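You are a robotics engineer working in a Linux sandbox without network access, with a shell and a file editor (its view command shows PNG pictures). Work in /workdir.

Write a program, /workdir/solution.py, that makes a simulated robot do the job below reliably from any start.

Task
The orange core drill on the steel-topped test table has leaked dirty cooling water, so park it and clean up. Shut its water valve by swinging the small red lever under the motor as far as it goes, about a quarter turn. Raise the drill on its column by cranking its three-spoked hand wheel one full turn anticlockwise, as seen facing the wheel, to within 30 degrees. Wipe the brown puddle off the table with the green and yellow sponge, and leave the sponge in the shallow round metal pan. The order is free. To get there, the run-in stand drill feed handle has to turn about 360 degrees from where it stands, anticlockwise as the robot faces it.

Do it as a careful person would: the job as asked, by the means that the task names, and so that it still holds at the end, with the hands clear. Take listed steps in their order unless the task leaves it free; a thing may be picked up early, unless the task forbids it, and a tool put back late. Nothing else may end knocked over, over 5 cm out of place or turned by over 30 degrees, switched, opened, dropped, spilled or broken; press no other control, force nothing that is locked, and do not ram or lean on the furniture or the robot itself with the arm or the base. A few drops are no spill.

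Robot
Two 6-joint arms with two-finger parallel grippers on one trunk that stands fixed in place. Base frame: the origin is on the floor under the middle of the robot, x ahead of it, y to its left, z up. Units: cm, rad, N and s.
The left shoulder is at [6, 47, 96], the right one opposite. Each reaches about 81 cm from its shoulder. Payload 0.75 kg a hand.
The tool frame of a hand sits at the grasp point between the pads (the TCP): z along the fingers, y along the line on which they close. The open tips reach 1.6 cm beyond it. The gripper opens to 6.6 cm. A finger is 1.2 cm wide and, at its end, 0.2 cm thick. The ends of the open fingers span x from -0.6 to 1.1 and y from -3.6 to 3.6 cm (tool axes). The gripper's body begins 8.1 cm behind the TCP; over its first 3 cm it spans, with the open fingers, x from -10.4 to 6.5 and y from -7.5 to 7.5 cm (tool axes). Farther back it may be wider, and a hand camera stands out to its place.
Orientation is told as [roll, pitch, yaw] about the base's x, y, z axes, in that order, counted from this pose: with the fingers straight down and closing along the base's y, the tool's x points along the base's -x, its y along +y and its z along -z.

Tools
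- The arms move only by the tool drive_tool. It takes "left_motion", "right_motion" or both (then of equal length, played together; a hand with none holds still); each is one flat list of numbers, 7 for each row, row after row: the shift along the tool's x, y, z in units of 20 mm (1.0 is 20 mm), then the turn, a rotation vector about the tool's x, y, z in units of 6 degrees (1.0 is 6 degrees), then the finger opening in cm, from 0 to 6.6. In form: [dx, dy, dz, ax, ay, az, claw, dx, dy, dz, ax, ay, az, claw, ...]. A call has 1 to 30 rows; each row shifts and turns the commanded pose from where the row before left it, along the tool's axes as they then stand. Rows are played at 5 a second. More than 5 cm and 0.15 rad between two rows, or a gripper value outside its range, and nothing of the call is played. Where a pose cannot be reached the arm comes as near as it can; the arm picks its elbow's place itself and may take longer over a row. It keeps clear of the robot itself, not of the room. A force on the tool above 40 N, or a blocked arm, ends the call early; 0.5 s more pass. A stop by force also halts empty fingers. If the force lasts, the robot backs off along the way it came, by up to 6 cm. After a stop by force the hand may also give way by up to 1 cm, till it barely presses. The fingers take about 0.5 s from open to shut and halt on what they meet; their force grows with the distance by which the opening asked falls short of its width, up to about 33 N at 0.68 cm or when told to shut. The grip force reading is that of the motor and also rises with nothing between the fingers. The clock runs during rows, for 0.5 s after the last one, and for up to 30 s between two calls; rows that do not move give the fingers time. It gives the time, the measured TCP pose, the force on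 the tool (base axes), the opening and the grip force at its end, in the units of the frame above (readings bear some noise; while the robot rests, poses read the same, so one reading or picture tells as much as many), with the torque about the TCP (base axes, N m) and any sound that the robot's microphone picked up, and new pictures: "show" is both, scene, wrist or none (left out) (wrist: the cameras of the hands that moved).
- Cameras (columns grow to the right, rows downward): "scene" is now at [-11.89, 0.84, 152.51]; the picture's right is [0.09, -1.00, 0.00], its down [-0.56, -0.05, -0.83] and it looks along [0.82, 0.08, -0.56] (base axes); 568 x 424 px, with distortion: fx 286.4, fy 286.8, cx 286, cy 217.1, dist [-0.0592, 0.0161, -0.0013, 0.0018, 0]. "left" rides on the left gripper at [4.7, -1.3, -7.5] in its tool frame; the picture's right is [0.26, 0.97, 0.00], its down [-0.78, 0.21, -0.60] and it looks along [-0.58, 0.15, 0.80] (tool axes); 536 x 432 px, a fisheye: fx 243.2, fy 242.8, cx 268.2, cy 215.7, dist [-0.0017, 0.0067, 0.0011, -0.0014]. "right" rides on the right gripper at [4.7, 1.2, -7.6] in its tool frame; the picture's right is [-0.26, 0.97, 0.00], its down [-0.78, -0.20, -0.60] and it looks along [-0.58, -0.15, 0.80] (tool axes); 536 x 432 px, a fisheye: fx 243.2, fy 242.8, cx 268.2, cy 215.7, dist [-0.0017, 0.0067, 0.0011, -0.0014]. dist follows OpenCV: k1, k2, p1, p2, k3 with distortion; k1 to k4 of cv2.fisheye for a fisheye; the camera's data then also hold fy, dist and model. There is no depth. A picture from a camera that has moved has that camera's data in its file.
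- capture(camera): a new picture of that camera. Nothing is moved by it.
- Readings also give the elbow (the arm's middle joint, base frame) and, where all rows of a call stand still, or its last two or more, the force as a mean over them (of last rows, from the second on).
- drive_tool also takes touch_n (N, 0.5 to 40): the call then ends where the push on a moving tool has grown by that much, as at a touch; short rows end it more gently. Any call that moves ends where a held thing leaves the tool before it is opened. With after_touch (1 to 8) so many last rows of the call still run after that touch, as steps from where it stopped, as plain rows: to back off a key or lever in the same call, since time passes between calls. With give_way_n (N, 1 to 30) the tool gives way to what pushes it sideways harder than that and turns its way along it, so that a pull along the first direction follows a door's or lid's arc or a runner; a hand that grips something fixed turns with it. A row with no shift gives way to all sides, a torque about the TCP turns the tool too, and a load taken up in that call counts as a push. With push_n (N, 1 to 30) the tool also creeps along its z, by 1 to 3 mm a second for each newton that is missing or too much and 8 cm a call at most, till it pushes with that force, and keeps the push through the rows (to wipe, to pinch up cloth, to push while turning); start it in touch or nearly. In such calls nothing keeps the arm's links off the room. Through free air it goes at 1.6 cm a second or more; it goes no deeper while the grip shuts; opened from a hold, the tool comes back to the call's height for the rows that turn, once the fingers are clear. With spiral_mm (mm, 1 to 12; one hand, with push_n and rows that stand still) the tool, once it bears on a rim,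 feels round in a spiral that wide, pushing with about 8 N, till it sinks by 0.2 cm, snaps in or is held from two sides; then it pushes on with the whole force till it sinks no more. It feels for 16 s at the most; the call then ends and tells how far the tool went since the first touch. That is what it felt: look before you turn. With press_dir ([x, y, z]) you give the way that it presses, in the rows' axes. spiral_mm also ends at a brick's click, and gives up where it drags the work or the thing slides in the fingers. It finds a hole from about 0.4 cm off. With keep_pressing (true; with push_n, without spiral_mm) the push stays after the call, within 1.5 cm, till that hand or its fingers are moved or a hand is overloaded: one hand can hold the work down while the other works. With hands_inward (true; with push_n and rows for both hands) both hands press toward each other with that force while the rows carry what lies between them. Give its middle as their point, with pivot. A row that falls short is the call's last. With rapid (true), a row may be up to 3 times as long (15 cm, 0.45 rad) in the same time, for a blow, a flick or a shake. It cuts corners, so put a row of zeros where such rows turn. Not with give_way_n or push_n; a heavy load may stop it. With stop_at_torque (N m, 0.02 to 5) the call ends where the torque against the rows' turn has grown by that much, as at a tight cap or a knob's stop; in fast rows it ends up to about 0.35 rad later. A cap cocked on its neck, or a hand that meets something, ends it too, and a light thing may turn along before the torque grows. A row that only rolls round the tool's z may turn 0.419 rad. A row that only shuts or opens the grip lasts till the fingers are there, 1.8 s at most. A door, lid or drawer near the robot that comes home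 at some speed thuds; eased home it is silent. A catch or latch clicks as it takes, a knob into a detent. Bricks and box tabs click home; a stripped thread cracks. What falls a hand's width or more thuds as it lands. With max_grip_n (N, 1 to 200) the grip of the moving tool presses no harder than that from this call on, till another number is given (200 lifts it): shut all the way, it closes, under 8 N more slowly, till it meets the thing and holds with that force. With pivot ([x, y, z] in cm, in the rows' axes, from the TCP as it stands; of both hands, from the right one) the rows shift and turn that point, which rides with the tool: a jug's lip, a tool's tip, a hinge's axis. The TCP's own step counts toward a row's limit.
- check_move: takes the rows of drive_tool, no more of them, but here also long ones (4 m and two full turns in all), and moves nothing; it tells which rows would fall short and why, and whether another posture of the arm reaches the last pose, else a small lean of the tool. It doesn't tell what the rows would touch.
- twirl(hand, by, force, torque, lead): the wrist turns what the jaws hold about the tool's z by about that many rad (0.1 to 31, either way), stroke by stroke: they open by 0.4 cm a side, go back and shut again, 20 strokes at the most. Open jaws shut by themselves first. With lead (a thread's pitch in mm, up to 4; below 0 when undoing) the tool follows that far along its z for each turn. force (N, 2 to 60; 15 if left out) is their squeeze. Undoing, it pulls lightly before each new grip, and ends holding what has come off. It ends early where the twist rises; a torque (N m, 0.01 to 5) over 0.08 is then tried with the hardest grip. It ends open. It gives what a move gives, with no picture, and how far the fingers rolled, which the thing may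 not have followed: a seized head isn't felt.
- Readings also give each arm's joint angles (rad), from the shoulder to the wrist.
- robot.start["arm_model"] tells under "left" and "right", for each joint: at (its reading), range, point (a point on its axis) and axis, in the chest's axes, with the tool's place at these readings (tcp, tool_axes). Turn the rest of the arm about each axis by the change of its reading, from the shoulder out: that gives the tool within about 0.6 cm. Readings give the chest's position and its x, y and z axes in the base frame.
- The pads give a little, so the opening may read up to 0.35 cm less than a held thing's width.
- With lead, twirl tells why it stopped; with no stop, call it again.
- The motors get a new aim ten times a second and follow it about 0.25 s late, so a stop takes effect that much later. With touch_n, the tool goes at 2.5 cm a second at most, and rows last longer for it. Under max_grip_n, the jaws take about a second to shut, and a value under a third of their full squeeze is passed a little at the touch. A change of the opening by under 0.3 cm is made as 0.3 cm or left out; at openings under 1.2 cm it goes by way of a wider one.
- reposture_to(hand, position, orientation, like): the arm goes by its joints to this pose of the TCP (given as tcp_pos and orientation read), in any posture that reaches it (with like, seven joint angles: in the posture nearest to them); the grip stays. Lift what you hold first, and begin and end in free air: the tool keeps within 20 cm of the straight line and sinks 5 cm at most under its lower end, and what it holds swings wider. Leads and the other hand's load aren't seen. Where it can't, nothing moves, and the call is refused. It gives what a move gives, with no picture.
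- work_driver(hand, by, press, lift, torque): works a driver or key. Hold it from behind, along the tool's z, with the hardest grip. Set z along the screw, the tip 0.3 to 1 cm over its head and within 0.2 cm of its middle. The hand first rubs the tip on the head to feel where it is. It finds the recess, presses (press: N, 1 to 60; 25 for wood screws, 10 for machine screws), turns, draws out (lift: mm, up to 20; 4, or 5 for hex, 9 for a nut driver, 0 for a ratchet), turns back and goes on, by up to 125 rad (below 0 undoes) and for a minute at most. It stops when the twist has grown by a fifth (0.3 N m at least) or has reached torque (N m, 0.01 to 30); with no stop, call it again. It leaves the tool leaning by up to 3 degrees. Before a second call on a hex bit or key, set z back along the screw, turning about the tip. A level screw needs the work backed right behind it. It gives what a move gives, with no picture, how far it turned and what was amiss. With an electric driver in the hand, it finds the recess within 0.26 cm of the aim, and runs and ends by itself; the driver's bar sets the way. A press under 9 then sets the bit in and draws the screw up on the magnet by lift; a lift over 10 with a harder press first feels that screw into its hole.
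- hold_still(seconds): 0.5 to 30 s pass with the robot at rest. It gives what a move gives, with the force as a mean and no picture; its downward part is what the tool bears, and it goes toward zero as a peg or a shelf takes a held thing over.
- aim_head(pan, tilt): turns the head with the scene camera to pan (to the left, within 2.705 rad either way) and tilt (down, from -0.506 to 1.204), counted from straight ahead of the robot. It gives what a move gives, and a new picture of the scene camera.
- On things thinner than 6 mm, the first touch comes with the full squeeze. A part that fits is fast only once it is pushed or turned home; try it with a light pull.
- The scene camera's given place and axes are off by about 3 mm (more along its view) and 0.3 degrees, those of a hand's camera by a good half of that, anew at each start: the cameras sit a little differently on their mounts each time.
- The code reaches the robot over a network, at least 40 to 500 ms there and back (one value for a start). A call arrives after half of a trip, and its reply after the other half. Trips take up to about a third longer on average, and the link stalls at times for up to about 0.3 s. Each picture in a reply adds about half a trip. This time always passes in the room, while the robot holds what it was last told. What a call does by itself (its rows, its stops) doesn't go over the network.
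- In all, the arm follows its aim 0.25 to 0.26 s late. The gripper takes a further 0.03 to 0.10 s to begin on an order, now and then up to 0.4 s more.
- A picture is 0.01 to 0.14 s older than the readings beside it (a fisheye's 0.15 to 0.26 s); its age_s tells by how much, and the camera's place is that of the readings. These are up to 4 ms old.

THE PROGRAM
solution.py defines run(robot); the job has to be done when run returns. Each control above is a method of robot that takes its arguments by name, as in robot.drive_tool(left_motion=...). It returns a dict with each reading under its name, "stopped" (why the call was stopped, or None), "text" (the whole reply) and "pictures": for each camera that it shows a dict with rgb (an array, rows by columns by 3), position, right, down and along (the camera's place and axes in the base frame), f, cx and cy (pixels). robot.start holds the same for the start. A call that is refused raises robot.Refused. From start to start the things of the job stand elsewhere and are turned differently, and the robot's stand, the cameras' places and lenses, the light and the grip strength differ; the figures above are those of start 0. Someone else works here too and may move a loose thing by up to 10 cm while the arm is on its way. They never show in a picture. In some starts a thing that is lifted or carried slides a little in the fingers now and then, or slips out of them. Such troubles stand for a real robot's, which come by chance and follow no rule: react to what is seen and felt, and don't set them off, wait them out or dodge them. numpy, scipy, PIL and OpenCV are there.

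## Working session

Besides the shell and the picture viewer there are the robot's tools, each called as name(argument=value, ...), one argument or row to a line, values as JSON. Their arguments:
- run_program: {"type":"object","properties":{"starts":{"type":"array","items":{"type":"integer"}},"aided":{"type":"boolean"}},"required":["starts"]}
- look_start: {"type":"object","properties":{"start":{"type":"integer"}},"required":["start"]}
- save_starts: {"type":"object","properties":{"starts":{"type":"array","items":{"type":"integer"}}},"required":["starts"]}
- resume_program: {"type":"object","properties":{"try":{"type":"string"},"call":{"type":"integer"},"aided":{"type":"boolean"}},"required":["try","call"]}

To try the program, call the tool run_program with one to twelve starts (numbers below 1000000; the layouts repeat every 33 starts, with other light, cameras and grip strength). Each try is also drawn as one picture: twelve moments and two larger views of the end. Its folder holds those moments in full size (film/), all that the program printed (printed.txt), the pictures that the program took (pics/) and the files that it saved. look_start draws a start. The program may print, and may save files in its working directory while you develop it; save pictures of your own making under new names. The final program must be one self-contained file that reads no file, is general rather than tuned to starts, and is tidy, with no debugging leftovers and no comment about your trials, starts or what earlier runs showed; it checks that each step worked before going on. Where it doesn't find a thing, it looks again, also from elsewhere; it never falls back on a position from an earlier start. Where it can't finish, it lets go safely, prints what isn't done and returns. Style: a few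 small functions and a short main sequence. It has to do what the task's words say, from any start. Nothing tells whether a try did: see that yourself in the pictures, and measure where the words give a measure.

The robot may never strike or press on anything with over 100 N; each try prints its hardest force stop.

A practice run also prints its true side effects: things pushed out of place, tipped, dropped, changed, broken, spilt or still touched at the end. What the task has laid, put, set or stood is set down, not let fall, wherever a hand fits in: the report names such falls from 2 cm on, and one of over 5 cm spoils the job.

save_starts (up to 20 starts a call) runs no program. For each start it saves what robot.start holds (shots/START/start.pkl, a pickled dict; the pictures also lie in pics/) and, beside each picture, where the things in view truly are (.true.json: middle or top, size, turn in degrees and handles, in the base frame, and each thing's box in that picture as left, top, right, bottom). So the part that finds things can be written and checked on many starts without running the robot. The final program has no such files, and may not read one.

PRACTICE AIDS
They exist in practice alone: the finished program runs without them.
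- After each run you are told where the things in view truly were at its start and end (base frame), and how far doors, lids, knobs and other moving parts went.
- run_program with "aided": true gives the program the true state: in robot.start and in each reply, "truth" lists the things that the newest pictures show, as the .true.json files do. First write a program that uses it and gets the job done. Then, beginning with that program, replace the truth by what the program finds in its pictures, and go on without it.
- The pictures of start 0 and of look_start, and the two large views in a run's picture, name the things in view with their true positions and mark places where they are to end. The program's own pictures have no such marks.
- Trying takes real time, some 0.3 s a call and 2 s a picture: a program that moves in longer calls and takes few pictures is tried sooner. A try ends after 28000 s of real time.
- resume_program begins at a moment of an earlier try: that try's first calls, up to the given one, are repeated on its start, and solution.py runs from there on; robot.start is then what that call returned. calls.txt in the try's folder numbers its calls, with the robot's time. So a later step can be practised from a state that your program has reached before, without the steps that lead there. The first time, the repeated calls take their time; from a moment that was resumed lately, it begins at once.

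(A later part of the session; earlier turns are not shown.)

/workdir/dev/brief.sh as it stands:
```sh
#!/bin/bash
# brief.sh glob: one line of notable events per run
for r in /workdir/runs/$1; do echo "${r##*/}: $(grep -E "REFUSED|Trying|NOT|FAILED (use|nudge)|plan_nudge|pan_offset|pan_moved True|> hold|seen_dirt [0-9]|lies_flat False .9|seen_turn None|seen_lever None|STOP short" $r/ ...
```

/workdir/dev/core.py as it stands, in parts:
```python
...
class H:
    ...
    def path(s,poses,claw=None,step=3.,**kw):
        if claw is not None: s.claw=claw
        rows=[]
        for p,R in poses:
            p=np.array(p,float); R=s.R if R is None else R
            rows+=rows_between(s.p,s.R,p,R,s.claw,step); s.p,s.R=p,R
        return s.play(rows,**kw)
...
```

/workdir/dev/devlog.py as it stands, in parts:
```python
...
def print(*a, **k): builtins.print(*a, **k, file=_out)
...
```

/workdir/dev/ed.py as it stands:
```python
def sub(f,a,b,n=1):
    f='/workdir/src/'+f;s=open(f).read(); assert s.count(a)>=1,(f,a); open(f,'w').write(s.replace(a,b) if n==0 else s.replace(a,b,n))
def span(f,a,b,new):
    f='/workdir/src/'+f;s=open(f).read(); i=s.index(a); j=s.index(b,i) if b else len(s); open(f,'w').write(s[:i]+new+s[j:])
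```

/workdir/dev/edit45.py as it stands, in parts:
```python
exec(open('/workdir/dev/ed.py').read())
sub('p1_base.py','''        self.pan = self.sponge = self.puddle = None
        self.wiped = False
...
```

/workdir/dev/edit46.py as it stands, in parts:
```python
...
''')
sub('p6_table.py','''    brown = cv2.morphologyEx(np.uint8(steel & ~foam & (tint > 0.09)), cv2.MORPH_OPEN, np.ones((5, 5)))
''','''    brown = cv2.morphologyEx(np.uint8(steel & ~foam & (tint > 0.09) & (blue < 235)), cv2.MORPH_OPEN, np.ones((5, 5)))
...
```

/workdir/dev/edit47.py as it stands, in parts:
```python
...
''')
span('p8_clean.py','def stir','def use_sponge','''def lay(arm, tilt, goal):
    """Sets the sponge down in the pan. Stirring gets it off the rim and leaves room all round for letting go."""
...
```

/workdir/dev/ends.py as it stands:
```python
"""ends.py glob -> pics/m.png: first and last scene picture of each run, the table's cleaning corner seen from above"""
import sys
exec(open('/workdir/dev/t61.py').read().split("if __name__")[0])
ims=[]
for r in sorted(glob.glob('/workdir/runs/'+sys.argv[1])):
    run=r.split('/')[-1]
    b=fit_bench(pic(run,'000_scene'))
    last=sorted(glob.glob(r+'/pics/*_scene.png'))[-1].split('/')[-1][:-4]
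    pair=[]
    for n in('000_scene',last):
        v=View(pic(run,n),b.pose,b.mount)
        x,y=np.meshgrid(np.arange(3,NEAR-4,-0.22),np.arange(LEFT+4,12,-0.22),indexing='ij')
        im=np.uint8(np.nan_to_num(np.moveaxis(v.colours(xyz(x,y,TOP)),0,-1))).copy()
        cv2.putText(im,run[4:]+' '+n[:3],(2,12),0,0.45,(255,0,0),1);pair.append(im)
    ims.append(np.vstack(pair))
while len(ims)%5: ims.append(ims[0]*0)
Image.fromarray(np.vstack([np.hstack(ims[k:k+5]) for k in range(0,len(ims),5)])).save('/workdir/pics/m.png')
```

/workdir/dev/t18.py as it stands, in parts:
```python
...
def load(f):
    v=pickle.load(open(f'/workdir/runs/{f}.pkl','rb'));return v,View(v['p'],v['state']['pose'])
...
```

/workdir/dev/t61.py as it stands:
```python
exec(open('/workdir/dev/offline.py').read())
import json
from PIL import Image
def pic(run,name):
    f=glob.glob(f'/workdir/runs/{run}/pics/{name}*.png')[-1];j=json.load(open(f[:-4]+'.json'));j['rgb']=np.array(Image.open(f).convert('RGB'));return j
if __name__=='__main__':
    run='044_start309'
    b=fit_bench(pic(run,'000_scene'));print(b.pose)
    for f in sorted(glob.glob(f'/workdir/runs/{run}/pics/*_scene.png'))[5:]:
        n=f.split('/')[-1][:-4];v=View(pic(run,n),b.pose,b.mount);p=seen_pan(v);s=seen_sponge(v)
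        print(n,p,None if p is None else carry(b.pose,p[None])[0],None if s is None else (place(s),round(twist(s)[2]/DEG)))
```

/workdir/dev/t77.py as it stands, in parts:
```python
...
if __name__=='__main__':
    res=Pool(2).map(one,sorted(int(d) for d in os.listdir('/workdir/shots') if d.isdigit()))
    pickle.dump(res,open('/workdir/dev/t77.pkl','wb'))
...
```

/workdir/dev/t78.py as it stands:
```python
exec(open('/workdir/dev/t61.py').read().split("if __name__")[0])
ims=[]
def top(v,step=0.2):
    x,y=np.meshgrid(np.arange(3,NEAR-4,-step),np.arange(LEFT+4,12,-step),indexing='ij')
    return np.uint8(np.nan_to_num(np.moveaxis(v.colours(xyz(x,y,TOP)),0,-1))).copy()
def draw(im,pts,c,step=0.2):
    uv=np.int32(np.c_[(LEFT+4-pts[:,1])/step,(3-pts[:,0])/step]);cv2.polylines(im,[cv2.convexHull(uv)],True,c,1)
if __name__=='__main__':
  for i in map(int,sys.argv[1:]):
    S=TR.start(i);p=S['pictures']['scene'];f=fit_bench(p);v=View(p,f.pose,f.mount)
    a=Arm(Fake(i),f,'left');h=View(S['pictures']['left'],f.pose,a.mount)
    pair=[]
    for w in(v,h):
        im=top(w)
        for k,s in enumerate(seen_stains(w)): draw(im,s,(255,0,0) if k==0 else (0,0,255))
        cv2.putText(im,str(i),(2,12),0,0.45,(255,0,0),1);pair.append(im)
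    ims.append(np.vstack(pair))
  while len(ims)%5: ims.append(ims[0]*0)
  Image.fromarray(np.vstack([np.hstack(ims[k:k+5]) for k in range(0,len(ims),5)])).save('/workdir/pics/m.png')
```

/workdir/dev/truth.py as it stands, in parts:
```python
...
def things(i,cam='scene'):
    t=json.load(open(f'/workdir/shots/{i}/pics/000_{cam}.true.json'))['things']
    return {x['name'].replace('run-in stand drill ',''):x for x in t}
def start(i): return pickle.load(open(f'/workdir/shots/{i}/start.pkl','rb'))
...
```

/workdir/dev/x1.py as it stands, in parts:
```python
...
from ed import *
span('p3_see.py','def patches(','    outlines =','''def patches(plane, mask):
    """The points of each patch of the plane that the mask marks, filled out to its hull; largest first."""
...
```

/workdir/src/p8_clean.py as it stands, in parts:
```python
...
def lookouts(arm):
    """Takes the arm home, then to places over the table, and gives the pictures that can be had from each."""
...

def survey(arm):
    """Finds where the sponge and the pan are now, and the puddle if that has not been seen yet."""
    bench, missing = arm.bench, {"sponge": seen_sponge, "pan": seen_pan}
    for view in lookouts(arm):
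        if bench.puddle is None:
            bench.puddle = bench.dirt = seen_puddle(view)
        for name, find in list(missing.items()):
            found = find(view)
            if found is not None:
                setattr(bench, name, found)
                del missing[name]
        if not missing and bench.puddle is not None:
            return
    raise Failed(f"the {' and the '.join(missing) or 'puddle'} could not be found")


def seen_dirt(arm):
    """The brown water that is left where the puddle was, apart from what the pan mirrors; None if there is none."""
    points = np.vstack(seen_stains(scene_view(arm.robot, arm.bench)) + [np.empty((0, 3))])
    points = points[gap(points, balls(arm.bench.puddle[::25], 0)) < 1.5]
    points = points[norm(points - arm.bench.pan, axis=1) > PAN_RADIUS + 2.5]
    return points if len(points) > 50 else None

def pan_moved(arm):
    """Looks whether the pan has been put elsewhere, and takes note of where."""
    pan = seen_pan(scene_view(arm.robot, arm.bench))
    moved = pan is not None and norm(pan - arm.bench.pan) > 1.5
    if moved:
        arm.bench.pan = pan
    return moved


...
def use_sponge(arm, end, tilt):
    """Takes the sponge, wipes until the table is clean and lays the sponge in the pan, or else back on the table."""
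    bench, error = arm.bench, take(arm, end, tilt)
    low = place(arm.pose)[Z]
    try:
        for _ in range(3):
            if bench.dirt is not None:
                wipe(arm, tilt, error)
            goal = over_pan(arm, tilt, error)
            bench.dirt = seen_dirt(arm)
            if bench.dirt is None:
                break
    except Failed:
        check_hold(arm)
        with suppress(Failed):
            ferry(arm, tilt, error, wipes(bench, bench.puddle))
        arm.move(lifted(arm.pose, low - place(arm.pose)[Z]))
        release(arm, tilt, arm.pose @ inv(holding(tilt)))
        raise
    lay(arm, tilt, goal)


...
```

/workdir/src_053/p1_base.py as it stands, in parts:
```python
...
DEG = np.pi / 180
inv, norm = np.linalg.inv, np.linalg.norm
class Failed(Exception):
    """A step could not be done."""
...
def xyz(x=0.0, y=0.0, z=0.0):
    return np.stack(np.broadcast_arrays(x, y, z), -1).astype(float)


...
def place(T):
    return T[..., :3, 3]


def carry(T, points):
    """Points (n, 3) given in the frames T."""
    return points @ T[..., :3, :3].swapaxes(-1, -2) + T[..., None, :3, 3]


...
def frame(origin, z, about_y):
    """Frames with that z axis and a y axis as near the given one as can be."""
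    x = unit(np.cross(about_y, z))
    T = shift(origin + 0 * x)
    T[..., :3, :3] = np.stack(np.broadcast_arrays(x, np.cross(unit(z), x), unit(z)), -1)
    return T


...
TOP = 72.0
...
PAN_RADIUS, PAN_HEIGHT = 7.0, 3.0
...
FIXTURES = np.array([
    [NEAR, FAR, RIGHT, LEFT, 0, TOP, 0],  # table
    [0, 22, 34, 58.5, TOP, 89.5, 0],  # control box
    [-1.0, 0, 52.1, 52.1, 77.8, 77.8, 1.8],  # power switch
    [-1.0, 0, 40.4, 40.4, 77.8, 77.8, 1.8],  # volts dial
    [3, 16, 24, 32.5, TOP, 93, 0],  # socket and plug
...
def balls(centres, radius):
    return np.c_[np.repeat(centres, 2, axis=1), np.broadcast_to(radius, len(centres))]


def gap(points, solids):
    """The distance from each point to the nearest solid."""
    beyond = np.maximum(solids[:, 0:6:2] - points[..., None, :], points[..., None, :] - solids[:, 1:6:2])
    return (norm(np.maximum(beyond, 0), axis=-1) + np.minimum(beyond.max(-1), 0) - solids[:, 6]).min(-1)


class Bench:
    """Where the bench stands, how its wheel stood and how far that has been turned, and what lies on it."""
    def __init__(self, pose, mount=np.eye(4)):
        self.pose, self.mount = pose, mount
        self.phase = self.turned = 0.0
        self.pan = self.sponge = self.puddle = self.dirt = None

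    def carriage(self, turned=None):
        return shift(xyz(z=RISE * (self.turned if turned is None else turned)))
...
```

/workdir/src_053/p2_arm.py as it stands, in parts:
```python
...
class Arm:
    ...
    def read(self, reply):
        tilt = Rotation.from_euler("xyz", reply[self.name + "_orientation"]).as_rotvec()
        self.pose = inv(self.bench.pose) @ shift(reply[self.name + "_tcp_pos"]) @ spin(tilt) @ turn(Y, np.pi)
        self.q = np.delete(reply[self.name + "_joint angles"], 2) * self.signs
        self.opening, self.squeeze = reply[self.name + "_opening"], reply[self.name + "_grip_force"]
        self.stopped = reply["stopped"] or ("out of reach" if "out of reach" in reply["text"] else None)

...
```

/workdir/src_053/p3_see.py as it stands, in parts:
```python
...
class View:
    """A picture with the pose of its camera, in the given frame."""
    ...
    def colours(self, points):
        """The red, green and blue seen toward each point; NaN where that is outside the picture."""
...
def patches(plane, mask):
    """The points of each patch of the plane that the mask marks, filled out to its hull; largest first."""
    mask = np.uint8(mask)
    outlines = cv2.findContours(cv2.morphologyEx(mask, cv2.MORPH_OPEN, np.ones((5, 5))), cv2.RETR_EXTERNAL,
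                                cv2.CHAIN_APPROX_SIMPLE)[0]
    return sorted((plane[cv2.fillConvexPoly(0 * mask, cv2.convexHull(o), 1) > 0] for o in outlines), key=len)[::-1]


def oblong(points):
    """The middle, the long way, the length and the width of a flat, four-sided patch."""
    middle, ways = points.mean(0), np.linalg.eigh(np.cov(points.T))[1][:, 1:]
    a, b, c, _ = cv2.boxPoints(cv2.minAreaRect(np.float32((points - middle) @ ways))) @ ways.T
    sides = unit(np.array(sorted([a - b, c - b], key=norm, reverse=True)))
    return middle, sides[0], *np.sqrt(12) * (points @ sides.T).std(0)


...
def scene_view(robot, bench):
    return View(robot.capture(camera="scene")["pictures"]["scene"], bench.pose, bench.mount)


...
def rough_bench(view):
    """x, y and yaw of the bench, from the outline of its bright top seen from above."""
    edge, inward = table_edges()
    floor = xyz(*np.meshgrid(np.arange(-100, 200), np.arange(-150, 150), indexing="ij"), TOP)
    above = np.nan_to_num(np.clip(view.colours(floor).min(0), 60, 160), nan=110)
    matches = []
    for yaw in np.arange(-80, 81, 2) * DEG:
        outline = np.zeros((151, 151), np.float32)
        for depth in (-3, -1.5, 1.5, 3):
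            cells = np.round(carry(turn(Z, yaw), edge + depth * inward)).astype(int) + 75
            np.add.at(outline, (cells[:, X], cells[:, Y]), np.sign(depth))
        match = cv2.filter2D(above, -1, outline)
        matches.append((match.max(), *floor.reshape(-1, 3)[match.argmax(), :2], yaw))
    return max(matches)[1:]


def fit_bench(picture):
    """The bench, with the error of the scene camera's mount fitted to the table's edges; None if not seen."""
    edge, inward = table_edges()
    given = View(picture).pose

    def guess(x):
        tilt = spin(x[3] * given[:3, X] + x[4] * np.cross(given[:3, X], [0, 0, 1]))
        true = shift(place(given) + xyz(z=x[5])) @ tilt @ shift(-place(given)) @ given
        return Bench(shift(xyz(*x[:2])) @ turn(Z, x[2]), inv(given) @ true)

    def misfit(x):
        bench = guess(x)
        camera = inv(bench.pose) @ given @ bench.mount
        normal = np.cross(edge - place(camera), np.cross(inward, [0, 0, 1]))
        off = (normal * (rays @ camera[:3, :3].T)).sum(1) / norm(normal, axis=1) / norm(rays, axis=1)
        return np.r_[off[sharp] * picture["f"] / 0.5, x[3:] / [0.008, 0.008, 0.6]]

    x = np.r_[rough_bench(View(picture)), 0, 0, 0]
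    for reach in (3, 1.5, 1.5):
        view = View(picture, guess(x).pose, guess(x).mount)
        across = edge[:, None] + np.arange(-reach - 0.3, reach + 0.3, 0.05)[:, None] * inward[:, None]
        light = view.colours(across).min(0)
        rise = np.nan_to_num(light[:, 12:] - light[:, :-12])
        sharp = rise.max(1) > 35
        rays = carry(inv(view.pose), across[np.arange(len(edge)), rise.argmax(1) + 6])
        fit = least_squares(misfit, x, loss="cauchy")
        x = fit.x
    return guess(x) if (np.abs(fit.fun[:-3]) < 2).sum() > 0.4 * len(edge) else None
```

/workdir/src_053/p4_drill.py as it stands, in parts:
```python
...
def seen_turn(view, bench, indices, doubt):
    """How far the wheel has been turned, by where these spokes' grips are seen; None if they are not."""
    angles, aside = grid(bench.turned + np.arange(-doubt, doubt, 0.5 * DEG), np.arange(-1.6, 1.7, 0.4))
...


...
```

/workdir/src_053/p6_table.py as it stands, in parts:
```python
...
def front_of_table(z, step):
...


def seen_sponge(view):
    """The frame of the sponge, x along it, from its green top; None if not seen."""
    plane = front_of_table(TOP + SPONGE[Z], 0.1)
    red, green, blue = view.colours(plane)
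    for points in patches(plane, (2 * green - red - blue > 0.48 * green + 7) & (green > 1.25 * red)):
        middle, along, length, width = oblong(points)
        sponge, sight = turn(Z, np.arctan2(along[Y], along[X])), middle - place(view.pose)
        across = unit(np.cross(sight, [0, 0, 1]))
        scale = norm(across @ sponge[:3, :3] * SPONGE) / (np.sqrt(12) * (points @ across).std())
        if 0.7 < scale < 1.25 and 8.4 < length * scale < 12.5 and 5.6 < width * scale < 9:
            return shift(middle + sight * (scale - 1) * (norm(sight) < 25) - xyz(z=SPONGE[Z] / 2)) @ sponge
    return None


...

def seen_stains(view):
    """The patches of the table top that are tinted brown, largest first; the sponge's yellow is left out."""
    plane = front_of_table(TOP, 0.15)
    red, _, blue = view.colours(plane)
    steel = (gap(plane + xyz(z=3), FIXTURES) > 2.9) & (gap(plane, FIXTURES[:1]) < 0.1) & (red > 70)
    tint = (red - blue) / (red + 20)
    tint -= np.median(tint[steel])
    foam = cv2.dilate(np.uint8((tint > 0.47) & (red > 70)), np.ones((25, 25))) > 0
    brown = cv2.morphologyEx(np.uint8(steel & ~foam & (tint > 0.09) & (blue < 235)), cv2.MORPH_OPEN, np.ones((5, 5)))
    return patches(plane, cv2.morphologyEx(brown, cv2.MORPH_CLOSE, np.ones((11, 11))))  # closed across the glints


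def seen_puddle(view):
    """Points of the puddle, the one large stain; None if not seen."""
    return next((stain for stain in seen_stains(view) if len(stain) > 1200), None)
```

View /workdir/pics/m.png

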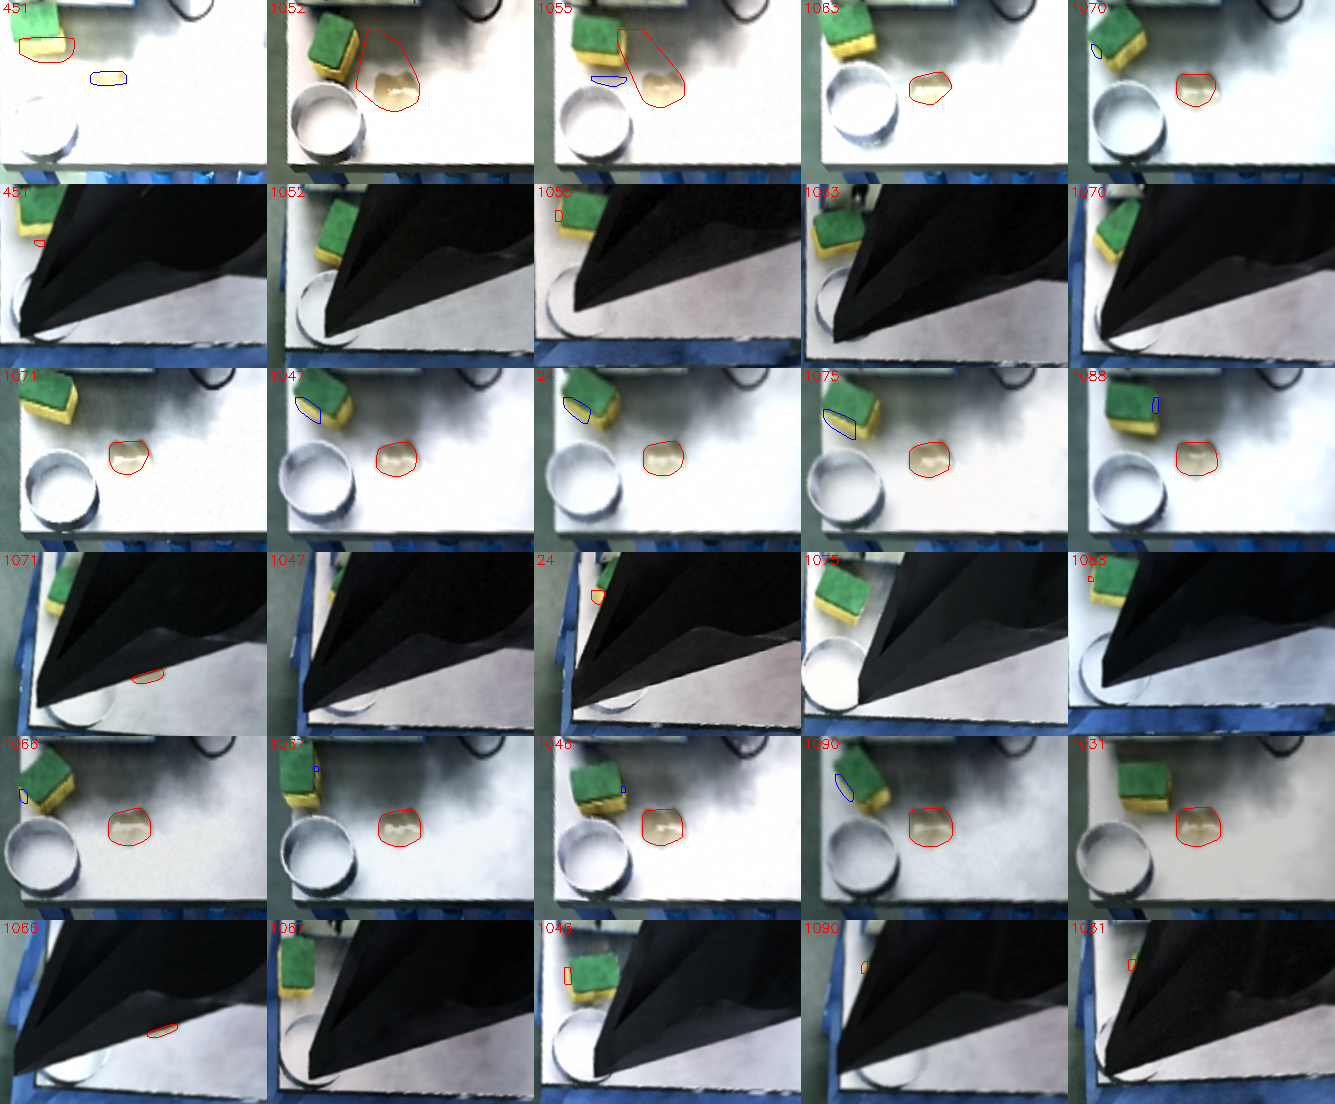

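```bash
cd /workdir; cat dev/ed.py; cat > dev/edit54.py <<'E'
import sys;sys.path.insert(0,'/workdir/dev')
from ed import *
sub('p3_see.py','''    above = np.nan_to_num(np.clip(view.colours(floor).min(0), 60, 160), nan=110)
''','''    above = np.nan_to_num(np.clip(view.colours(floor).min(0) / view.rgb.mean(), 0.55, 1.45), nan=1)
''')
sub('p3_see.py','''    return guess(x) if (np.abs(fit.fun[:-3]) < 2).sum() > 0.4 * len(edge) else None''',
'''    found = np.abs(inward[sharp][np.abs(fit.fun[:-3]) < 2]).sum(0)[:2] / np.abs(inward).sum(0)[:2]
    return guess(x) if found.min() > 0.3 else None  # the long edges and the short ones both have to show''')
E
python3 dev/edit54.py; cat > dev/t79.py <<'E'
exec(open('/workdir/dev/t61.py').read().split("if __name__")[0])
exec(open('/workdir/src/p3_see.py').read().replace("return guess(x) if found.min() > 0.3 else None","return guess(x),found"))
import os
from multiprocessing import Pool
def gained(p,g):
    return dict(p,rgb=np.uint8(np.clip(p['rgb']*float(g),0,255)))
def one(a):
    i,g=a
    T=TR.things(i);R,o=TR.frame(T);P=np.eye(4);P[:3,:3]=R;P[:3,3]=o
    p=gained(TR.start(i)['pictures']['scene'],g)
    f,found=fit_bench(p)
    D=inv(P)@f.pose
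    pts=xyz([-11.9,-15],[0,45],[108.5,72])
    ph=seen_turn(View(p,f.pose,f.mount),f,range(3),60*DEG)
    return i,g,found,(carry(D,pts)-pts)[:,:2].ravel(),ph,p['rgb'].mean(),f.pose,f.mount
if __name__=='__main__':
    ids=sorted(int(d) for d in os.listdir('/workdir/shots') if d.isdigit())
    out={}
    for g,some in((1,ids),(0.55,ids[:33]),(1.6,ids[:33]),(2.2,ids[:33])):
        res=Pool(2).map(one,[(i,g) for i in some]);out.update({r[:2]:r[-2:] for r in res})
        E=np.array([r[3] for r in res]);print(g,'rms',np.sqrt((E**2).mean(0)).round(2).tolist(),'mean',E.mean(0).round(2).tolist(),'least found',np.sort([r[2] for r in res],0)[:4].round(2).tolist())
        for i,g,found,e,ph,m,*_ in res:
            if abs(e).max()>1 or found.min()<0.35 or ph is None or abs(ph)>4*DEG or i in(451,1063): print('  ',i,found.round(2).tolist(),e,ph and round(ph/DEG),round(m))
    pickle.dump(out,open('/workdir/dev/t79.pkl','wb'))
E
time python3 dev/t79.py
```

```text
def sub(f,a,b,n=1):
    f='/workdir/src/'+f;s=open(f).read(); assert s.count(a)>=1,(f,a); open(f,'w').write(s.replace(a,b) if n==0 else s.replace(a,b,n))
def span(f,a,b,new):
    f='/workdir/src/'+f;s=open(f).read(); i=s.index(a); j=s.index(b,i) if b else len(s); open(f,'w').write(s[:i]+new+s[j:])
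1 rms [0.36, 0.39, 0.38, 0.39] mean [-0.15, 0.07, -0.12, 0.07] least found [[0.44, 0.49], [0.44, 0.52], [0.44, 0.55], [0.46, 0.6]]
   451 [0.8, 0.49] [-1.4  0.6 -1.2  0.6] 0 194
   1007 [0.75, 0.83] [-0.8 -0.1 -1.  -0.1] 0 98
   1063 [0.83, 0.98] [-0.1 -0.4  0.1 -0.3] 0 152
0.55 rms [0.35, 0.55, 0.38, 0.56] mean [-0.07, 0.14, -0.04, 0.14] least found [[0.41, 0.25], [0.54, 0.31], [0.59, 0.42], [0.59, 0.51]]
   2 [0.68, 0.82] [-0.5 -1.1 -0.4 -1.1] -1 59
   10 [0.6, 0.65] [0.6 1.5 0.9 1.5] 1 56
   11 [0.74, 0.42] [-0.3  1.3 -0.3  1.3] 0 52
   19 [0.61, 0.31] [0.6 0.  0.7 0. ] 0 67
   28 [0.54, 0.25] [ 0.1 -0.2 -0.1 -0.2] 0 57
   30 [0.63, 0.57] [-0.2  1.  -0.   1. ] 1 59
1.6 rms [0.49, 0.54, 0.42, 0.55] mean [-0.37, 0.34, -0.3, 0.34] least found [[0.45, 0.48], [0.73, 0.51], [0.79, 0.65], [0.8, 0.66]]
   25 [0.85, 0.84] [-0.4  1.2 -0.2  1.3] 1 147
2.2 rms [19.64, 14.4, 18.81, 14.29] mean [2.72, 2.9, 2.66, 2.88] least found [[0.3, 0.24], [0.63, 0.27], [0.75, 0.28], [0.76, 0.36]]
   2 [0.84, 0.6] [-1.  -0.5 -0.7 -0.5] 2 185
   3 [0.82, 0.58] [-1.1  0.3 -0.9  0.3] 0 168
   6 [0.3, 0.28] [112.7  82.6 108.   82. ] 32 185
   10 [0.76, 0.36] [-0.7  1.6 -0.4  1.6] -1 174
   11 [0.78, 0.24] [-0.8  1.4 -0.9  1.4] 0 171
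   15 [0.82, 0.52] [-1.3  0.5 -1.1  0.5] 3 193
   16 [0.82, 0.51] [-1.3 -0.3 -0.9 -0.3] 3 193
   24 [0.81, 0.39] [-1.   0.6 -1.   0.6] 1 186
   26 [0.78, 0.57] [-1.1  0.3 -0.9  0.3] 0 173
   28 [0.63, 0.27] [-0.6 -0.1 -0.7 -0.1] 2 184
   29 [0.82, 0.66] [-1.6  0.1 -1.6  0.1] 0 172
   30 [0.81, 0.36] [-1.3  1.6 -1.   1.6] 1 183
real	0m53.431s
user	1m38.206s
sys	0m3.368s
```

```bash
cd /workdir; cat > dev/t80.py <<'E'
exec(open('/workdir/dev/t79.py').read().split("if __name__")[0])
s=open('/workdir/src/p3_see.py').read().replace("return guess(x) if found.min() > 0.3 else None","return guess(x),found")
s=s.replace('np.r_[off[sharp] * picture["f"] / 0.5,','np.r_[(off * picture["f"] - BLOOM*bloom)[sharp] / 0.5,').replace("        sharp = rise.max(1) > 35\n","        sharp = rise.max(1) > 35\n        bloom=(light[:,-1]>248)*np.clip(np.nan_to_num(np.nanmin(light,axis=1))/100,0,1.5)**POW\n")
exec(s)
import warnings;warnings.simplefilter('ignore')
def two(a):
    global BLOOM,POW
    BLOOM,POW=a[2:]
    return one(a[:2])
if __name__=='__main__':
    ids=sorted(int(d) for d in os.listdir('/workdir/shots') if d.isdigit())
    for B,Pw in((0.4,0),(-0.4,0),(0.4,1),(-0.4,1)):
      for g,some in((1,ids[::2]+[451,1063]),(1.6,ids[:33:2]),(2.2,ids[1:33:2])):
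        res=Pool(2).map(two,[(i,g,B,Pw) for i in some])
        E=np.array([r[3] for r in res]);print(B,Pw,g,'rms',np.sqrt((E**2).mean(0)).round(2).tolist(),'mean',E.mean(0).round(2).tolist(),E[-2:,:2].ravel() if g==1 else '')
E
time python3 dev/t80.py
```

```text
Traceback (most recent call last):
  File "/workdir/dev/t80.py", line 1, in <module>
    exec(open('/workdir/dev/t79.py').read().split("if __name__")[0])
    ~~~~^^^^^^^^^^^^^^^^^^^^^^^^^^^^^^^^^^^^^^^^^^^^^^^^^^^^^^^^^^^^
  File "<string>", line 1
    exec(open('/workdir/dev/t61.py').read().split("
                                                  ^
SyntaxError: unterminated string literal (detected at line 1)

real	0m0.023s
user	0m0.012s
sys	0m0.011s
```

```bash
cd /workdir; sed -i '1s/.*/exec(open("\/workdir\/dev\/t79.py").read().rsplit("if __name__",1)[0])/' dev/t80.py; time python3 dev/t80.py
```

```text
0.4 0 1 rms [0.36, 0.46, 0.39, 0.46] mean [-0.17, 0.01, -0.19, 0.01] [-0.9  0.4  0.5 -0.1]
0.4 0 1.6 rms [0.31, 0.59, 0.32, 0.59] mean [0.16, 0.36, 0.23, 0.36] 
0.4 0 2.2 rms [0.39, 0.78, 0.38, 0.78] mean [0.04, 0.5, 0.09, 0.51] 
-0.4 0 1 rms [0.43, 0.51, 0.44, 0.51] mean [-0.26, 0.18, -0.24, 0.18] [-2.   0.8 -0.7 -0.5]
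-0.4 0 1.6 rms [1.09, 0.6, 1.04, 0.6] mean [-1.04, 0.14, -1.0, 0.14] 
-0.4 0 2.2 rms [1.41, 0.86, 1.3, 0.87] mean [-1.31, 0.59, -1.19, 0.59] 
0.4 1 1 rms [0.35, 0.47, 0.39, 0.47] mean [-0.19, 0.0, -0.22, 0.0] [-0.8  0.2  0.3 -0.7]
0.4 1 1.6 rms [0.25, 0.51, 0.29, 0.51] mean [-0.06, -0.23, -0.17, -0.24] 
0.4 1 2.2 rms [0.43, 0.54, 0.45, 0.54] mean [-0.12, 0.02, -0.2, 0.01] 
-0.4 1 1 rms [0.42, 0.53, 0.43, 0.54] mean [-0.23, 0.21, -0.2, 0.21] [-2.1  0.9 -0.4  0.4]
-0.4 1 1.6 rms [0.81, 1.03, 0.6, 1.05] mean [-0.76, 0.8, -0.54, 0.82] 
-0.4 1 2.2 rms [1.23, 1.35, 1.0, 1.36] mean [-1.11, 1.18, -0.83, 1.2] 
real	1m33.517s
user	2m52.888s
sys	0m6.140s
```

```bash
cd /workdir; sed -i 's/for B,Pw in((0.4,0),(-0.4,0),(0.4,1),(-0.4,1)):/for B,Pw in((0.2,0),(0.35,0),(0.35,1)):/; s/for g,some in((1,ids\[::2\]+\[451,1063\]),(1.6,ids\[:33:2\]),(2.2,ids\[1:33:2\])):/for g,some in((1,ids+[451,1063]),):/' dev/t80.py; time python3 dev/t80.py
```

```text
0.2 0 1 rms [0.36, 0.42, 0.39, 0.42] mean [-0.14, 0.03, -0.11, 0.03] [-1.2  0.5  0.2 -0.3]
0.35 0 1 rms [0.35, 0.43, 0.38, 0.43] mean [-0.12, -0.01, -0.1, -0.0] [-1.   0.4  0.4 -0.3]
0.35 1 1 rms [0.35, 0.44, 0.38, 0.43] mean [-0.14, -0.02, -0.13, -0.02] [-0.9  0.3  0.2 -0.6]
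real	1m36.314s
user	3m2.399s
sys	0m6.662s
```

```bash
cd /workdir; cat > dev/edit55.py <<'E'
import sys;sys.path.insert(0,'/workdir/dev')
from ed import *
span('p6_table.py','def seen_stains',None,'''def seen_stains(view):
    """The patches of the table top that are tinted brown, largest first; the sponge's yellow is left out."""
    plane = front_of_table(TOP, 0.15)
    red, green, blue = view.colours(plane)
    steel = (gap(plane + xyz(z=3), FIXTURES) > 2.9) & (gap(plane, FIXTURES[:1]) < 0.1) & (red > 70) & (blue < 235)
    tint = (red - blue) / (red + 20)
    tint -= np.median(tint[steel]) if steel.any() else 0
    sponge = cv2.dilate(np.uint8((tint > 0.47) & (red > 70) | scourer(red, green, blue)), np.ones((25, 25))) > 0
    brown = cv2.morphologyEx(np.uint8(steel & ~sponge & (tint > 0.09)), cv2.MORPH_OPEN, np.ones((5, 5)))
    return patches(plane, cv2.morphologyEx(brown, cv2.MORPH_CLOSE, np.ones((11, 11))))  # closed across the glints


def seen_puddle(view):
    """Points of the puddle, a stain about as large as a palm; None if not seen, or only in part."""
    return next((stain for stain in seen_stains(view) if 1700 < len(stain) < 4000), None)


def seen_dirt(view, bench):
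    """The brown water that is left where the puddle was, apart from what the pan mirrors; None if there is none."""
    points = np.vstack(seen_stains(view) + [np.empty((0, 3))])
    points = points[gap(points, balls(bench.puddle[::25], 0)) < 1.5]
    points = points[norm(points - bench.pan, axis=1) > PAN_RADIUS + 2.5]
    return points if len(points) > 50 else None
''')
sub('p6_table.py','''def seen_sponge(view):''','''def scourer(red, green, blue):
    """Where the colour is that of the sponge's green top."""
    return (2 * green - red - blue > 0.48 * green + 7) & (green > 1.25 * red)


def seen_sponge(view):''')
sub('p6_table.py','''    red, green, blue = view.colours(plane)
    for points in patches(plane, (2 * green - red - blue > 0.48 * green + 7) & (green > 1.25 * red)):''','''    for points in patches(plane, scourer(*view.colours(plane))):''')
E
cp -r src src_054a; python3 dev/edit55.py; cat > dev/t81.py <<'E'
exec(open('/workdir/dev/t61.py').read().split("if __name__")[0])
from multiprocessing import Pool
B=pickle.load(open('/workdir/dev/t79.pkl','rb'))
def one(a):
    i,g=a
    p=TR.start(i)['pictures']['scene'];p=dict(p,rgb=np.uint8(np.clip(p['rgb']*float(g),0,255)))
    v=View(p,*B[a]);st=seen_stains(v);s=seen_puddle(v)
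    T=TR.things(i);R,o=TR.frame(T);P=np.eye(4);P[:3,:3]=R;P[:3,3]=o;M=inv(P)@B[a][0]
    return i,g,[len(x) for x in st[:3]],None if s is None else np.r_[carry(M,s).min(0)[:2],carry(M,s).max(0)[:2]]
if __name__=='__main__':
    res=Pool(2).map(one,list(B))
    for g in(1,0.55,1.6,2.2):
        R=[r for r in res if r[1]==g];ok=[r for r in R if r[3] is not None]
        med=np.median([r[3] for r in res if r[1]==1 and r[3] is not None],0)
        print(g,len(ok),'of',len(R),'sizes',np.percentile([r[2][0] for r in ok] or [0],[0,5,25,50,75,100]),'second',sorted([(r[2][1],r[0]) for r in R if len(r[2])>1])[::-1][:5],med)
        print('   none',[(r[0],r[2]) for r in R if r[3] is None][:12])
        for r in ok:
            if abs(r[3]-med).max()>2: print('  ',r[0],r[2],r[3]-med)
E
time python3 dev/t81.py
```

```text
1 133 of 134 sizes [1964.  2381.6 2557.  2675.  2748.  2916. ] second [(2727, 1038), (889, 1092), (825, 3), (783, 1081), (611, 451)] [-19.3  35.  -11.5  44. ]
   none [(451, [926, 611])]
   1038 [2753, 2727] [ 6.7 11.5  7.9 13.5]
0.55 30 of 33 sizes [1711.  1768.2 1854.  1945.  2146.5 2376. ] second [(538, 19), (438, 3), (372, 2), (106, 30), (83, 28)] [-19.3  35.  -11.5  44. ]
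   none [(5, [1535]), (26, [1657]), (27, [1692])]
   0 [1782] [ 0.3  0.6 -2.4  0.5]
   3 [1844, 438, 34] [-0.3  0.4 -2.4 -0.3]
   4 [1903] [ 0.2 -0.3 -2.  -0.3]
   8 [1910, 35] [-0.   0.1 -2.4  0.2]
   9 [1711] [ 0.1  0.5 -2.5  0.3]
   21 [1979, 63, 34] [-0.6 -0.3 -2.2 -0.3]
   22 [1806] [-0.4  0.1 -2.9  0.2]
   23 [1765] [ 0.2  0.3 -2.4  0.1]
   29 [1821] [-0.5  0.2 -2.9 -0.1]
   32 [1884] [-0.3 -0.  -2.7  0.1]
1.6 16 of 33 sizes [1702.  1709.5 1796.5 1929.  2108.2 2262. ] second [(1119, 19), (1017, 15), (717, 2), (553, 3), (392, 22)] [-19.3  35.  -11.5  44. ]
   none [(1, [1339]), (2, [1630, 717]), (3, [1540, 553, 190]), (9, [1524]), (10, [1590, 51]), (11, [1301]), (13, [1615, 62]), (15, [1226, 1017]), (16, [1044]), (19, [1187, 1119]), (20, [1395, 59]), (21, [1441, 248, 93])]
   0 [1929] [2.1 0.8 0.2 0.6]
   4 [1702, 36] [ 2.5  0.3  0.2 -0.1]
   17 [1872] [ 2.2  0.1  0.4 -0.1]
   18 [1770] [ 2.6  0.1  0.  -0.1]
   27 [1712] [ 2.6 -0.2  0.1 -0.4]
2.2 0 of 33 sizes [0. 0. 0. 0. 0. 0.] second [(597, 4), (581, 30), (305, 6), (262, 15), (209, 25)] [-19.3  35.  -11.5  44. ]
   none [(0, [1106]), (1, [984]), (2, [774, 102, 71]), (3, [952, 187, 136]), (4, [886, 597]), (5, [1129]), (6, [519, 305, 214]), (7, [822]), (8, [1171]), (9, [935]), (10, [712, 64]), (11, [831])]
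real	0m24.648s
user	0m43.955s
sys	0m3.079s
```

```bash
cd /workdir; python3 dev/t78.py 1038 1092 3 1081 451 1052 1055 1063 1070 1071
```

```text
(no output)
```

View /workdir/pics/m.png

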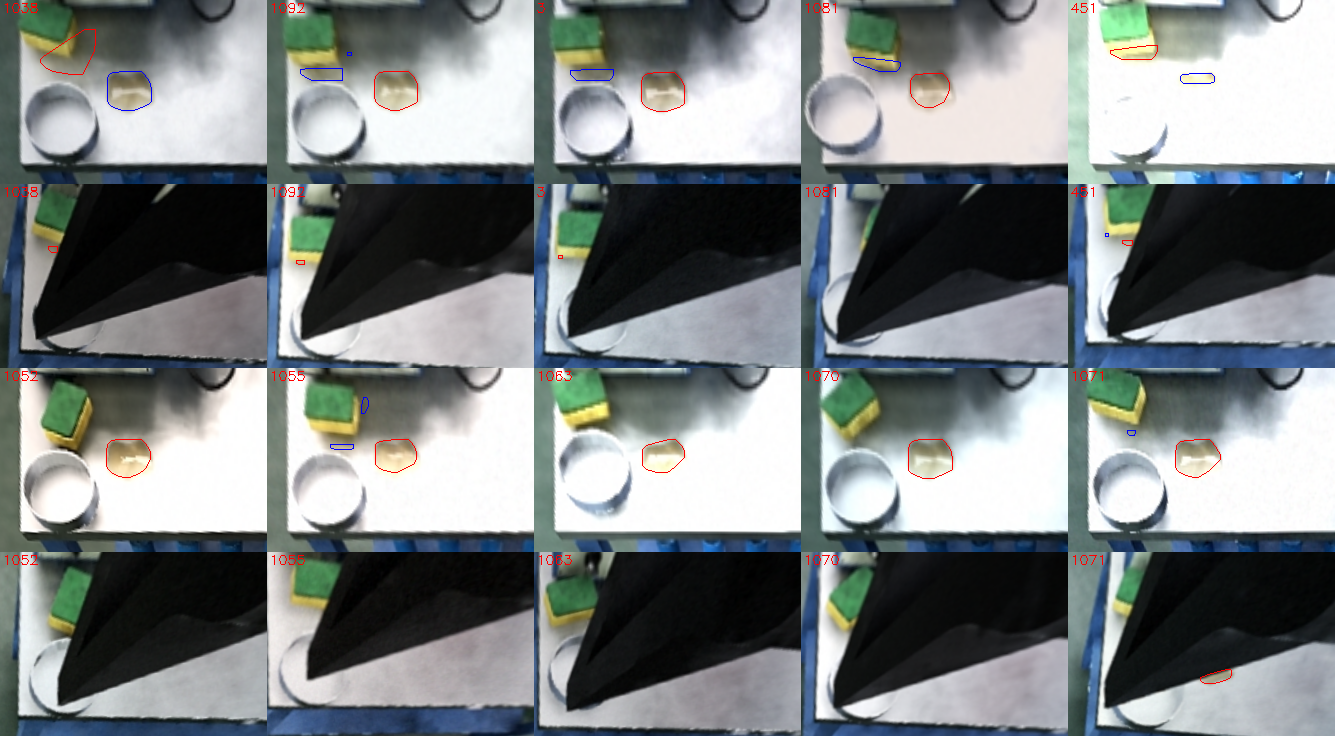

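```bash
cd /workdir; cat > dev/t82.py <<'E'
exec(open('/workdir/dev/t61.py').read().split("if __name__")[0])
from multiprocessing import Pool
B=pickle.load(open('/workdir/dev/t79.pkl','rb'))
exec(open('/workdir/src/p6_table.py').read().replace("    return patches(plane, cv2.morphologyEx(brown","    global TINT,BROWN,PLANE\n    TINT,PLANE,BROWN=tint,plane,cv2.morphologyEx(brown, cv2.MORPH_CLOSE, np.ones((11, 11)))\n    return patches(plane, cv2.morphologyEx(brown"))
def one(a):
    i,g=a
    p=TR.start(i)['pictures']['scene'];p=dict(p,rgb=np.uint8(np.clip(p['rgb']*float(g),0,255)))
    v=View(p,*B[a]);out=[]
    for s in seen_stains(v):
        if len(s)<400: continue
        ij=tuple(np.round((s-PLANE[0,0])[:,:2]/0.15).astype(int).T)
        out.append((i,g,norm(s.mean(0)[:2]-[-15.4,39.5])<4,len(s),np.nanmedian(TINT[ij]),BROWN[ij].mean(),*oblong(s)[2:]))
    return out
if __name__=='__main__':
    res=np.array([r for R in Pool(2).map(one,list(B)) for r in R])
    np.set_printoptions(precision=2)
    for g in(1,.55,1.6,2.2):
      for t in(1,0):
        r=res[(res[:,1]==g)&(res[:,2]==t)]
        if len(r): print(g,t,len(r),np.percentile(r[:,3:],[0,5,50,95,100],axis=0).T.round(2).tolist())
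E
time python3 dev/t82.py
```

```text
1 1 134 [[611.0, 2354.55, 2675.0, 2847.1, 2916.0], [0.12, 0.16, 0.18, 0.22, 0.24], [0.79, 0.95, 0.96, 0.97, 0.98], [6.53, 7.87, 8.24, 8.48, 8.69], [2.05, 6.47, 7.05, 7.33, 7.38]]
1 0 9 [[431.0, 457.0, 783.0, 2022.2, 2753.0], [0.11, 0.11, 0.15, 0.26, 0.27], [0.45, 0.59, 0.85, 0.92, 0.93], [4.44, 5.15, 8.12, 9.76, 10.5], [1.77, 1.85, 2.23, 4.67, 6.09]]
0.55 1 33 [[1535.0, 1678.0, 1910.0, 2332.2, 2376.0], [0.13, 0.13, 0.17, 0.2, 0.22], [0.9, 0.9, 0.94, 0.96, 0.97], [7.1, 7.34, 8.1, 8.46, 8.5], [4.27, 4.51, 5.29, 6.22, 6.4]]
0.55 0 2 [[438.0, 443.0, 488.0, 533.0, 538.0], [0.19, 0.2, 0.24, 0.29, 0.3], [0.88, 0.88, 0.89, 0.9, 0.91], [4.23, 4.27, 4.56, 4.85, 4.88], [2.37, 2.38, 2.46, 2.54, 2.55]]
1.6 1 33 [[854.0, 1042.4, 1630.0, 2195.2, 2262.0], [0.15, 0.16, 0.2, 0.25, 0.26], [0.73, 0.74, 0.86, 0.93, 0.95], [6.51, 7.05, 7.77, 7.99, 8.01], [2.75, 3.07, 4.81, 6.09, 6.39]]
1.6 0 4 [[553.0, 577.6, 867.0, 1161.5, 1187.0], [0.15, 0.15, 0.16, 0.31, 0.33], [0.6, 0.62, 0.8, 0.87, 0.87], [5.38, 5.63, 7.28, 8.55, 8.73], [1.8, 1.91, 2.79, 3.59, 3.7]]
2.2 1 30 [[519.0, 585.25, 897.5, 1152.1, 1270.0], [0.11, 0.14, 0.2, 0.27, 0.27], [0.72, 0.76, 0.88, 0.91, 0.92], [5.88, 6.05, 7.09, 7.66, 8.0], [1.42, 2.08, 2.8, 3.37, 3.65]]
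2.2 0 3 [[581.0, 582.6, 597.0, 841.8, 869.0], [0.21, 0.21, 0.21, 0.27, 0.28], [0.62, 0.63, 0.81, 0.81, 0.82], [5.71, 5.8, 6.65, 7.31, 7.38], [1.81, 1.86, 2.31, 2.92, 2.99]]
real	0m11.860s
user	0m20.927s
sys	0m1.688s
```

```bash
cd /workdir; cat > dev/edit56.py <<'E'
import sys;sys.path.insert(0,'/workdir/dev')
from ed import *
span('p3_see.py','    return sorted((plane[cv2.fillConvexPoly','\n\n\ndef oblong','''    hulls = map(cv2.convexHull, sorted(outlines, key=cv2.contourArea, reverse=True))
    return [plane[cv2.fillConvexPoly(0 * mask, hull, 1) > 0] for hull in hulls]''')
sub('p6_table.py','1700 < len(stain) < 4000','2100 < len(stain) < 4000')
span('p8_clean.py','def survey','def pan_moved','''def survey(arm):
    """Finds where the sponge and the pan are now, and the puddle if that has not been seen yet.

    Gives the picture from the lookout that has shown the puddle."""
    bench, views, missing = arm.bench, [], {"sponge": seen_sponge, "pan": seen_pan}
    for view in lookouts(arm):
        if bench.puddle is None:
            bench.puddle = bench.dirt = seen_puddle(view)
            bench.lookout = len(views)
        views.append(view)
        for name, find in list(missing.items()):
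            found = find(view)
            if found is not None:
                setattr(bench, name, found)
                del missing[name]
        if not missing and bench.puddle is not None and len(views) > bench.lookout:
            return views[bench.lookout]
    raise Failed(f"the {' and the '.join(missing) or 'puddle'} could not be found")


''')
sub('p8_clean.py','''            bench.dirt = seen_dirt(arm)
            if bench.dirt is None:
                break''','''            bench.dirt = seen_dirt(scene_view(arm.robot, bench), bench)
            if bench.dirt is None:
                break''')
sub('p8_clean.py','''        survey(arm)
        if laid and norm((place(bench.sponge) - bench.pan)[:2]) < 3:
            bench.dirt = seen_dirt(arm)''','''        view = survey(arm)
        if laid and norm((place(bench.sponge) - bench.pan)[:2]) < 3:
            bench.dirt = seen_dirt(view, bench)''')
sub('p1_base.py','''        self.pan = self.sponge = self.puddle = self.dirt = None
''','''        self.pan = self.sponge = self.puddle = self.dirt = None
        self.lookout = 0
''')
E
python3 dev/edit56.py; python3 dev/t81.py; cat > dev/t83.py <<'E'
"""seen_dirt, old and new, on every logged dirt check and on the first pictures"""
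exec(open('/workdir/dev/t61.py').read().split("if __name__")[0])
from multiprocessing import Pool
new=seen_stains
ns=dict(globals());exec(open('/workdir/src_053/p6_table.py').read(),ns);old=ns['seen_stains']
def one(f):
    global seen_stains
    d=pickle.load(open(f,'rb'))
    if 'seen_dirt' not in d['who']: return None
    b=Bench(np.eye(4));vars(b).update(d['state']);v=View(d['p'],b.pose,b.mount);out=[]
    for seen_stains in(old,new):
        r=seen_dirt(v,b);out.append(0 if r is None else len(r))
    return f[14:],d['who'],out
if __name__=='__main__':
    res=[r for r in Pool(2).map(one,sorted(glob.glob('/workdir/runs/04[4-9]*/view_*.pkl')+glob.glob('/workdir/runs/05*/view_*.pkl'))) if r]
    print(len(res))
    for r in res:
        if any(r[2]): print(r)
E
python3 dev/t83.py
```

```text
1 130 of 134 sizes [2313.  2412.8 2560.  2676.  2747.2 2916. ] second [(2753, 1038), (889, 1092), (825, 3), (783, 1081), (611, 451)] [-19.3  35.  -11.5  44. ]
   none [(451, [926, 611]), (1055, [2029, 234, 164]), (1063, [1964]), (1081, [1977, 783])]
0.55 8 of 33 sizes [2182.  2188.7 2255.8 2306.5 2330.2 2376. ] second [(538, 19), (438, 3), (372, 2), (106, 30), (83, 28)] [-19.3  35.  -11.5  44. ]
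   none [(0, [1782]), (1, [1772]), (3, [1844, 438, 34]), (4, [1903]), (5, [1535]), (7, [2040]), (8, [1910, 35]), (9, [1711]), (11, [1998, 47, 25]), (12, [1948]), (13, [1889]), (14, [2013])]
1.6 4 of 33 sizes [2172.  2173.5 2179.5 2198.5 2226.8 2262. ] second [(1187, 19), (1017, 15), (717, 2), (553, 3), (392, 22)] [-19.3  35.  -11.5  44. ]
   none [(0, [1929]), (1, [1339]), (2, [1630, 717]), (3, [1540, 553, 190]), (4, [1702, 36]), (6, [2087]), (7, [1929, 53]), (9, [1524]), (10, [1590, 51]), (11, [1301]), (12, [1780]), (13, [1615, 62])]
2.2 0 of 33 sizes [0. 0. 0. 0. 0. 0.] second [(597, 4), (581, 30), (305, 6), (262, 15), (191, 25)] [-19.3  35.  -11.5  44. ]
   none [(0, [1106]), (1, [984]), (2, [774, 102, 71]), (3, [952, 187, 136]), (4, [886, 597]), (5, [1129]), (6, [519, 305, 214]), (7, [822]), (8, [1171]), (9, [935]), (10, [712, 64]), (11, [831])]
65
```

```bash
cd /workdir; dev/brief.sh '053*' | cut -c1-260; python3 dev/ends.py '053_*'; python3 dev/mk.py -
```

```text
053_start443: hold 0.11;nudge;hold 0.64;pan [0. 0. 0.];
053_start444: hold -0.72;nudge;hold 0.50;pan [-0.2 0.2 0. ];
053_start445: hold 0.16;nudge;hold 0.68;pan None;
053_start446: hold -0.72;nudge;hold 0.69;pan [-0.2 -0.5 0. ];
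053_start448: hold -0.29;nudge;hold 0.67;pan [ 0.2 0.2 -0. ];
053_start450: hold -0.72;nudge;hold 0.55;pan [-0.2 -1. 0. ];
053_start451: seen_turn None;hold -1.21;nudge;hold 0.53;pan_moved True;pan [ 0.5 -0.5 -0. ];NOT DONE: could not raise the drill: the hand wheel has turned -4 degrees instead of 360.;NOT DONE: could not shut the water valve: the water valve is not shut.;
053_start452: hold 0.19;nudge;hold 0.65;pan [-0.2 0. -0. ];lies_flat False (9);
053_start453: hold -0.72;nudge;hold 0.58;pan [ 0.8 -0.8 0. ];lies_flat False (9);
053_start454: hold -0.72;nudge;hold 0.61;pan [ 0.5 -0.8 0. ];
053_start455: hold 0.37;pan [ 0. -0.2 -0. ];
053_start456: hold 0.48;pan [-0.8 -0.5 -0. ];
```

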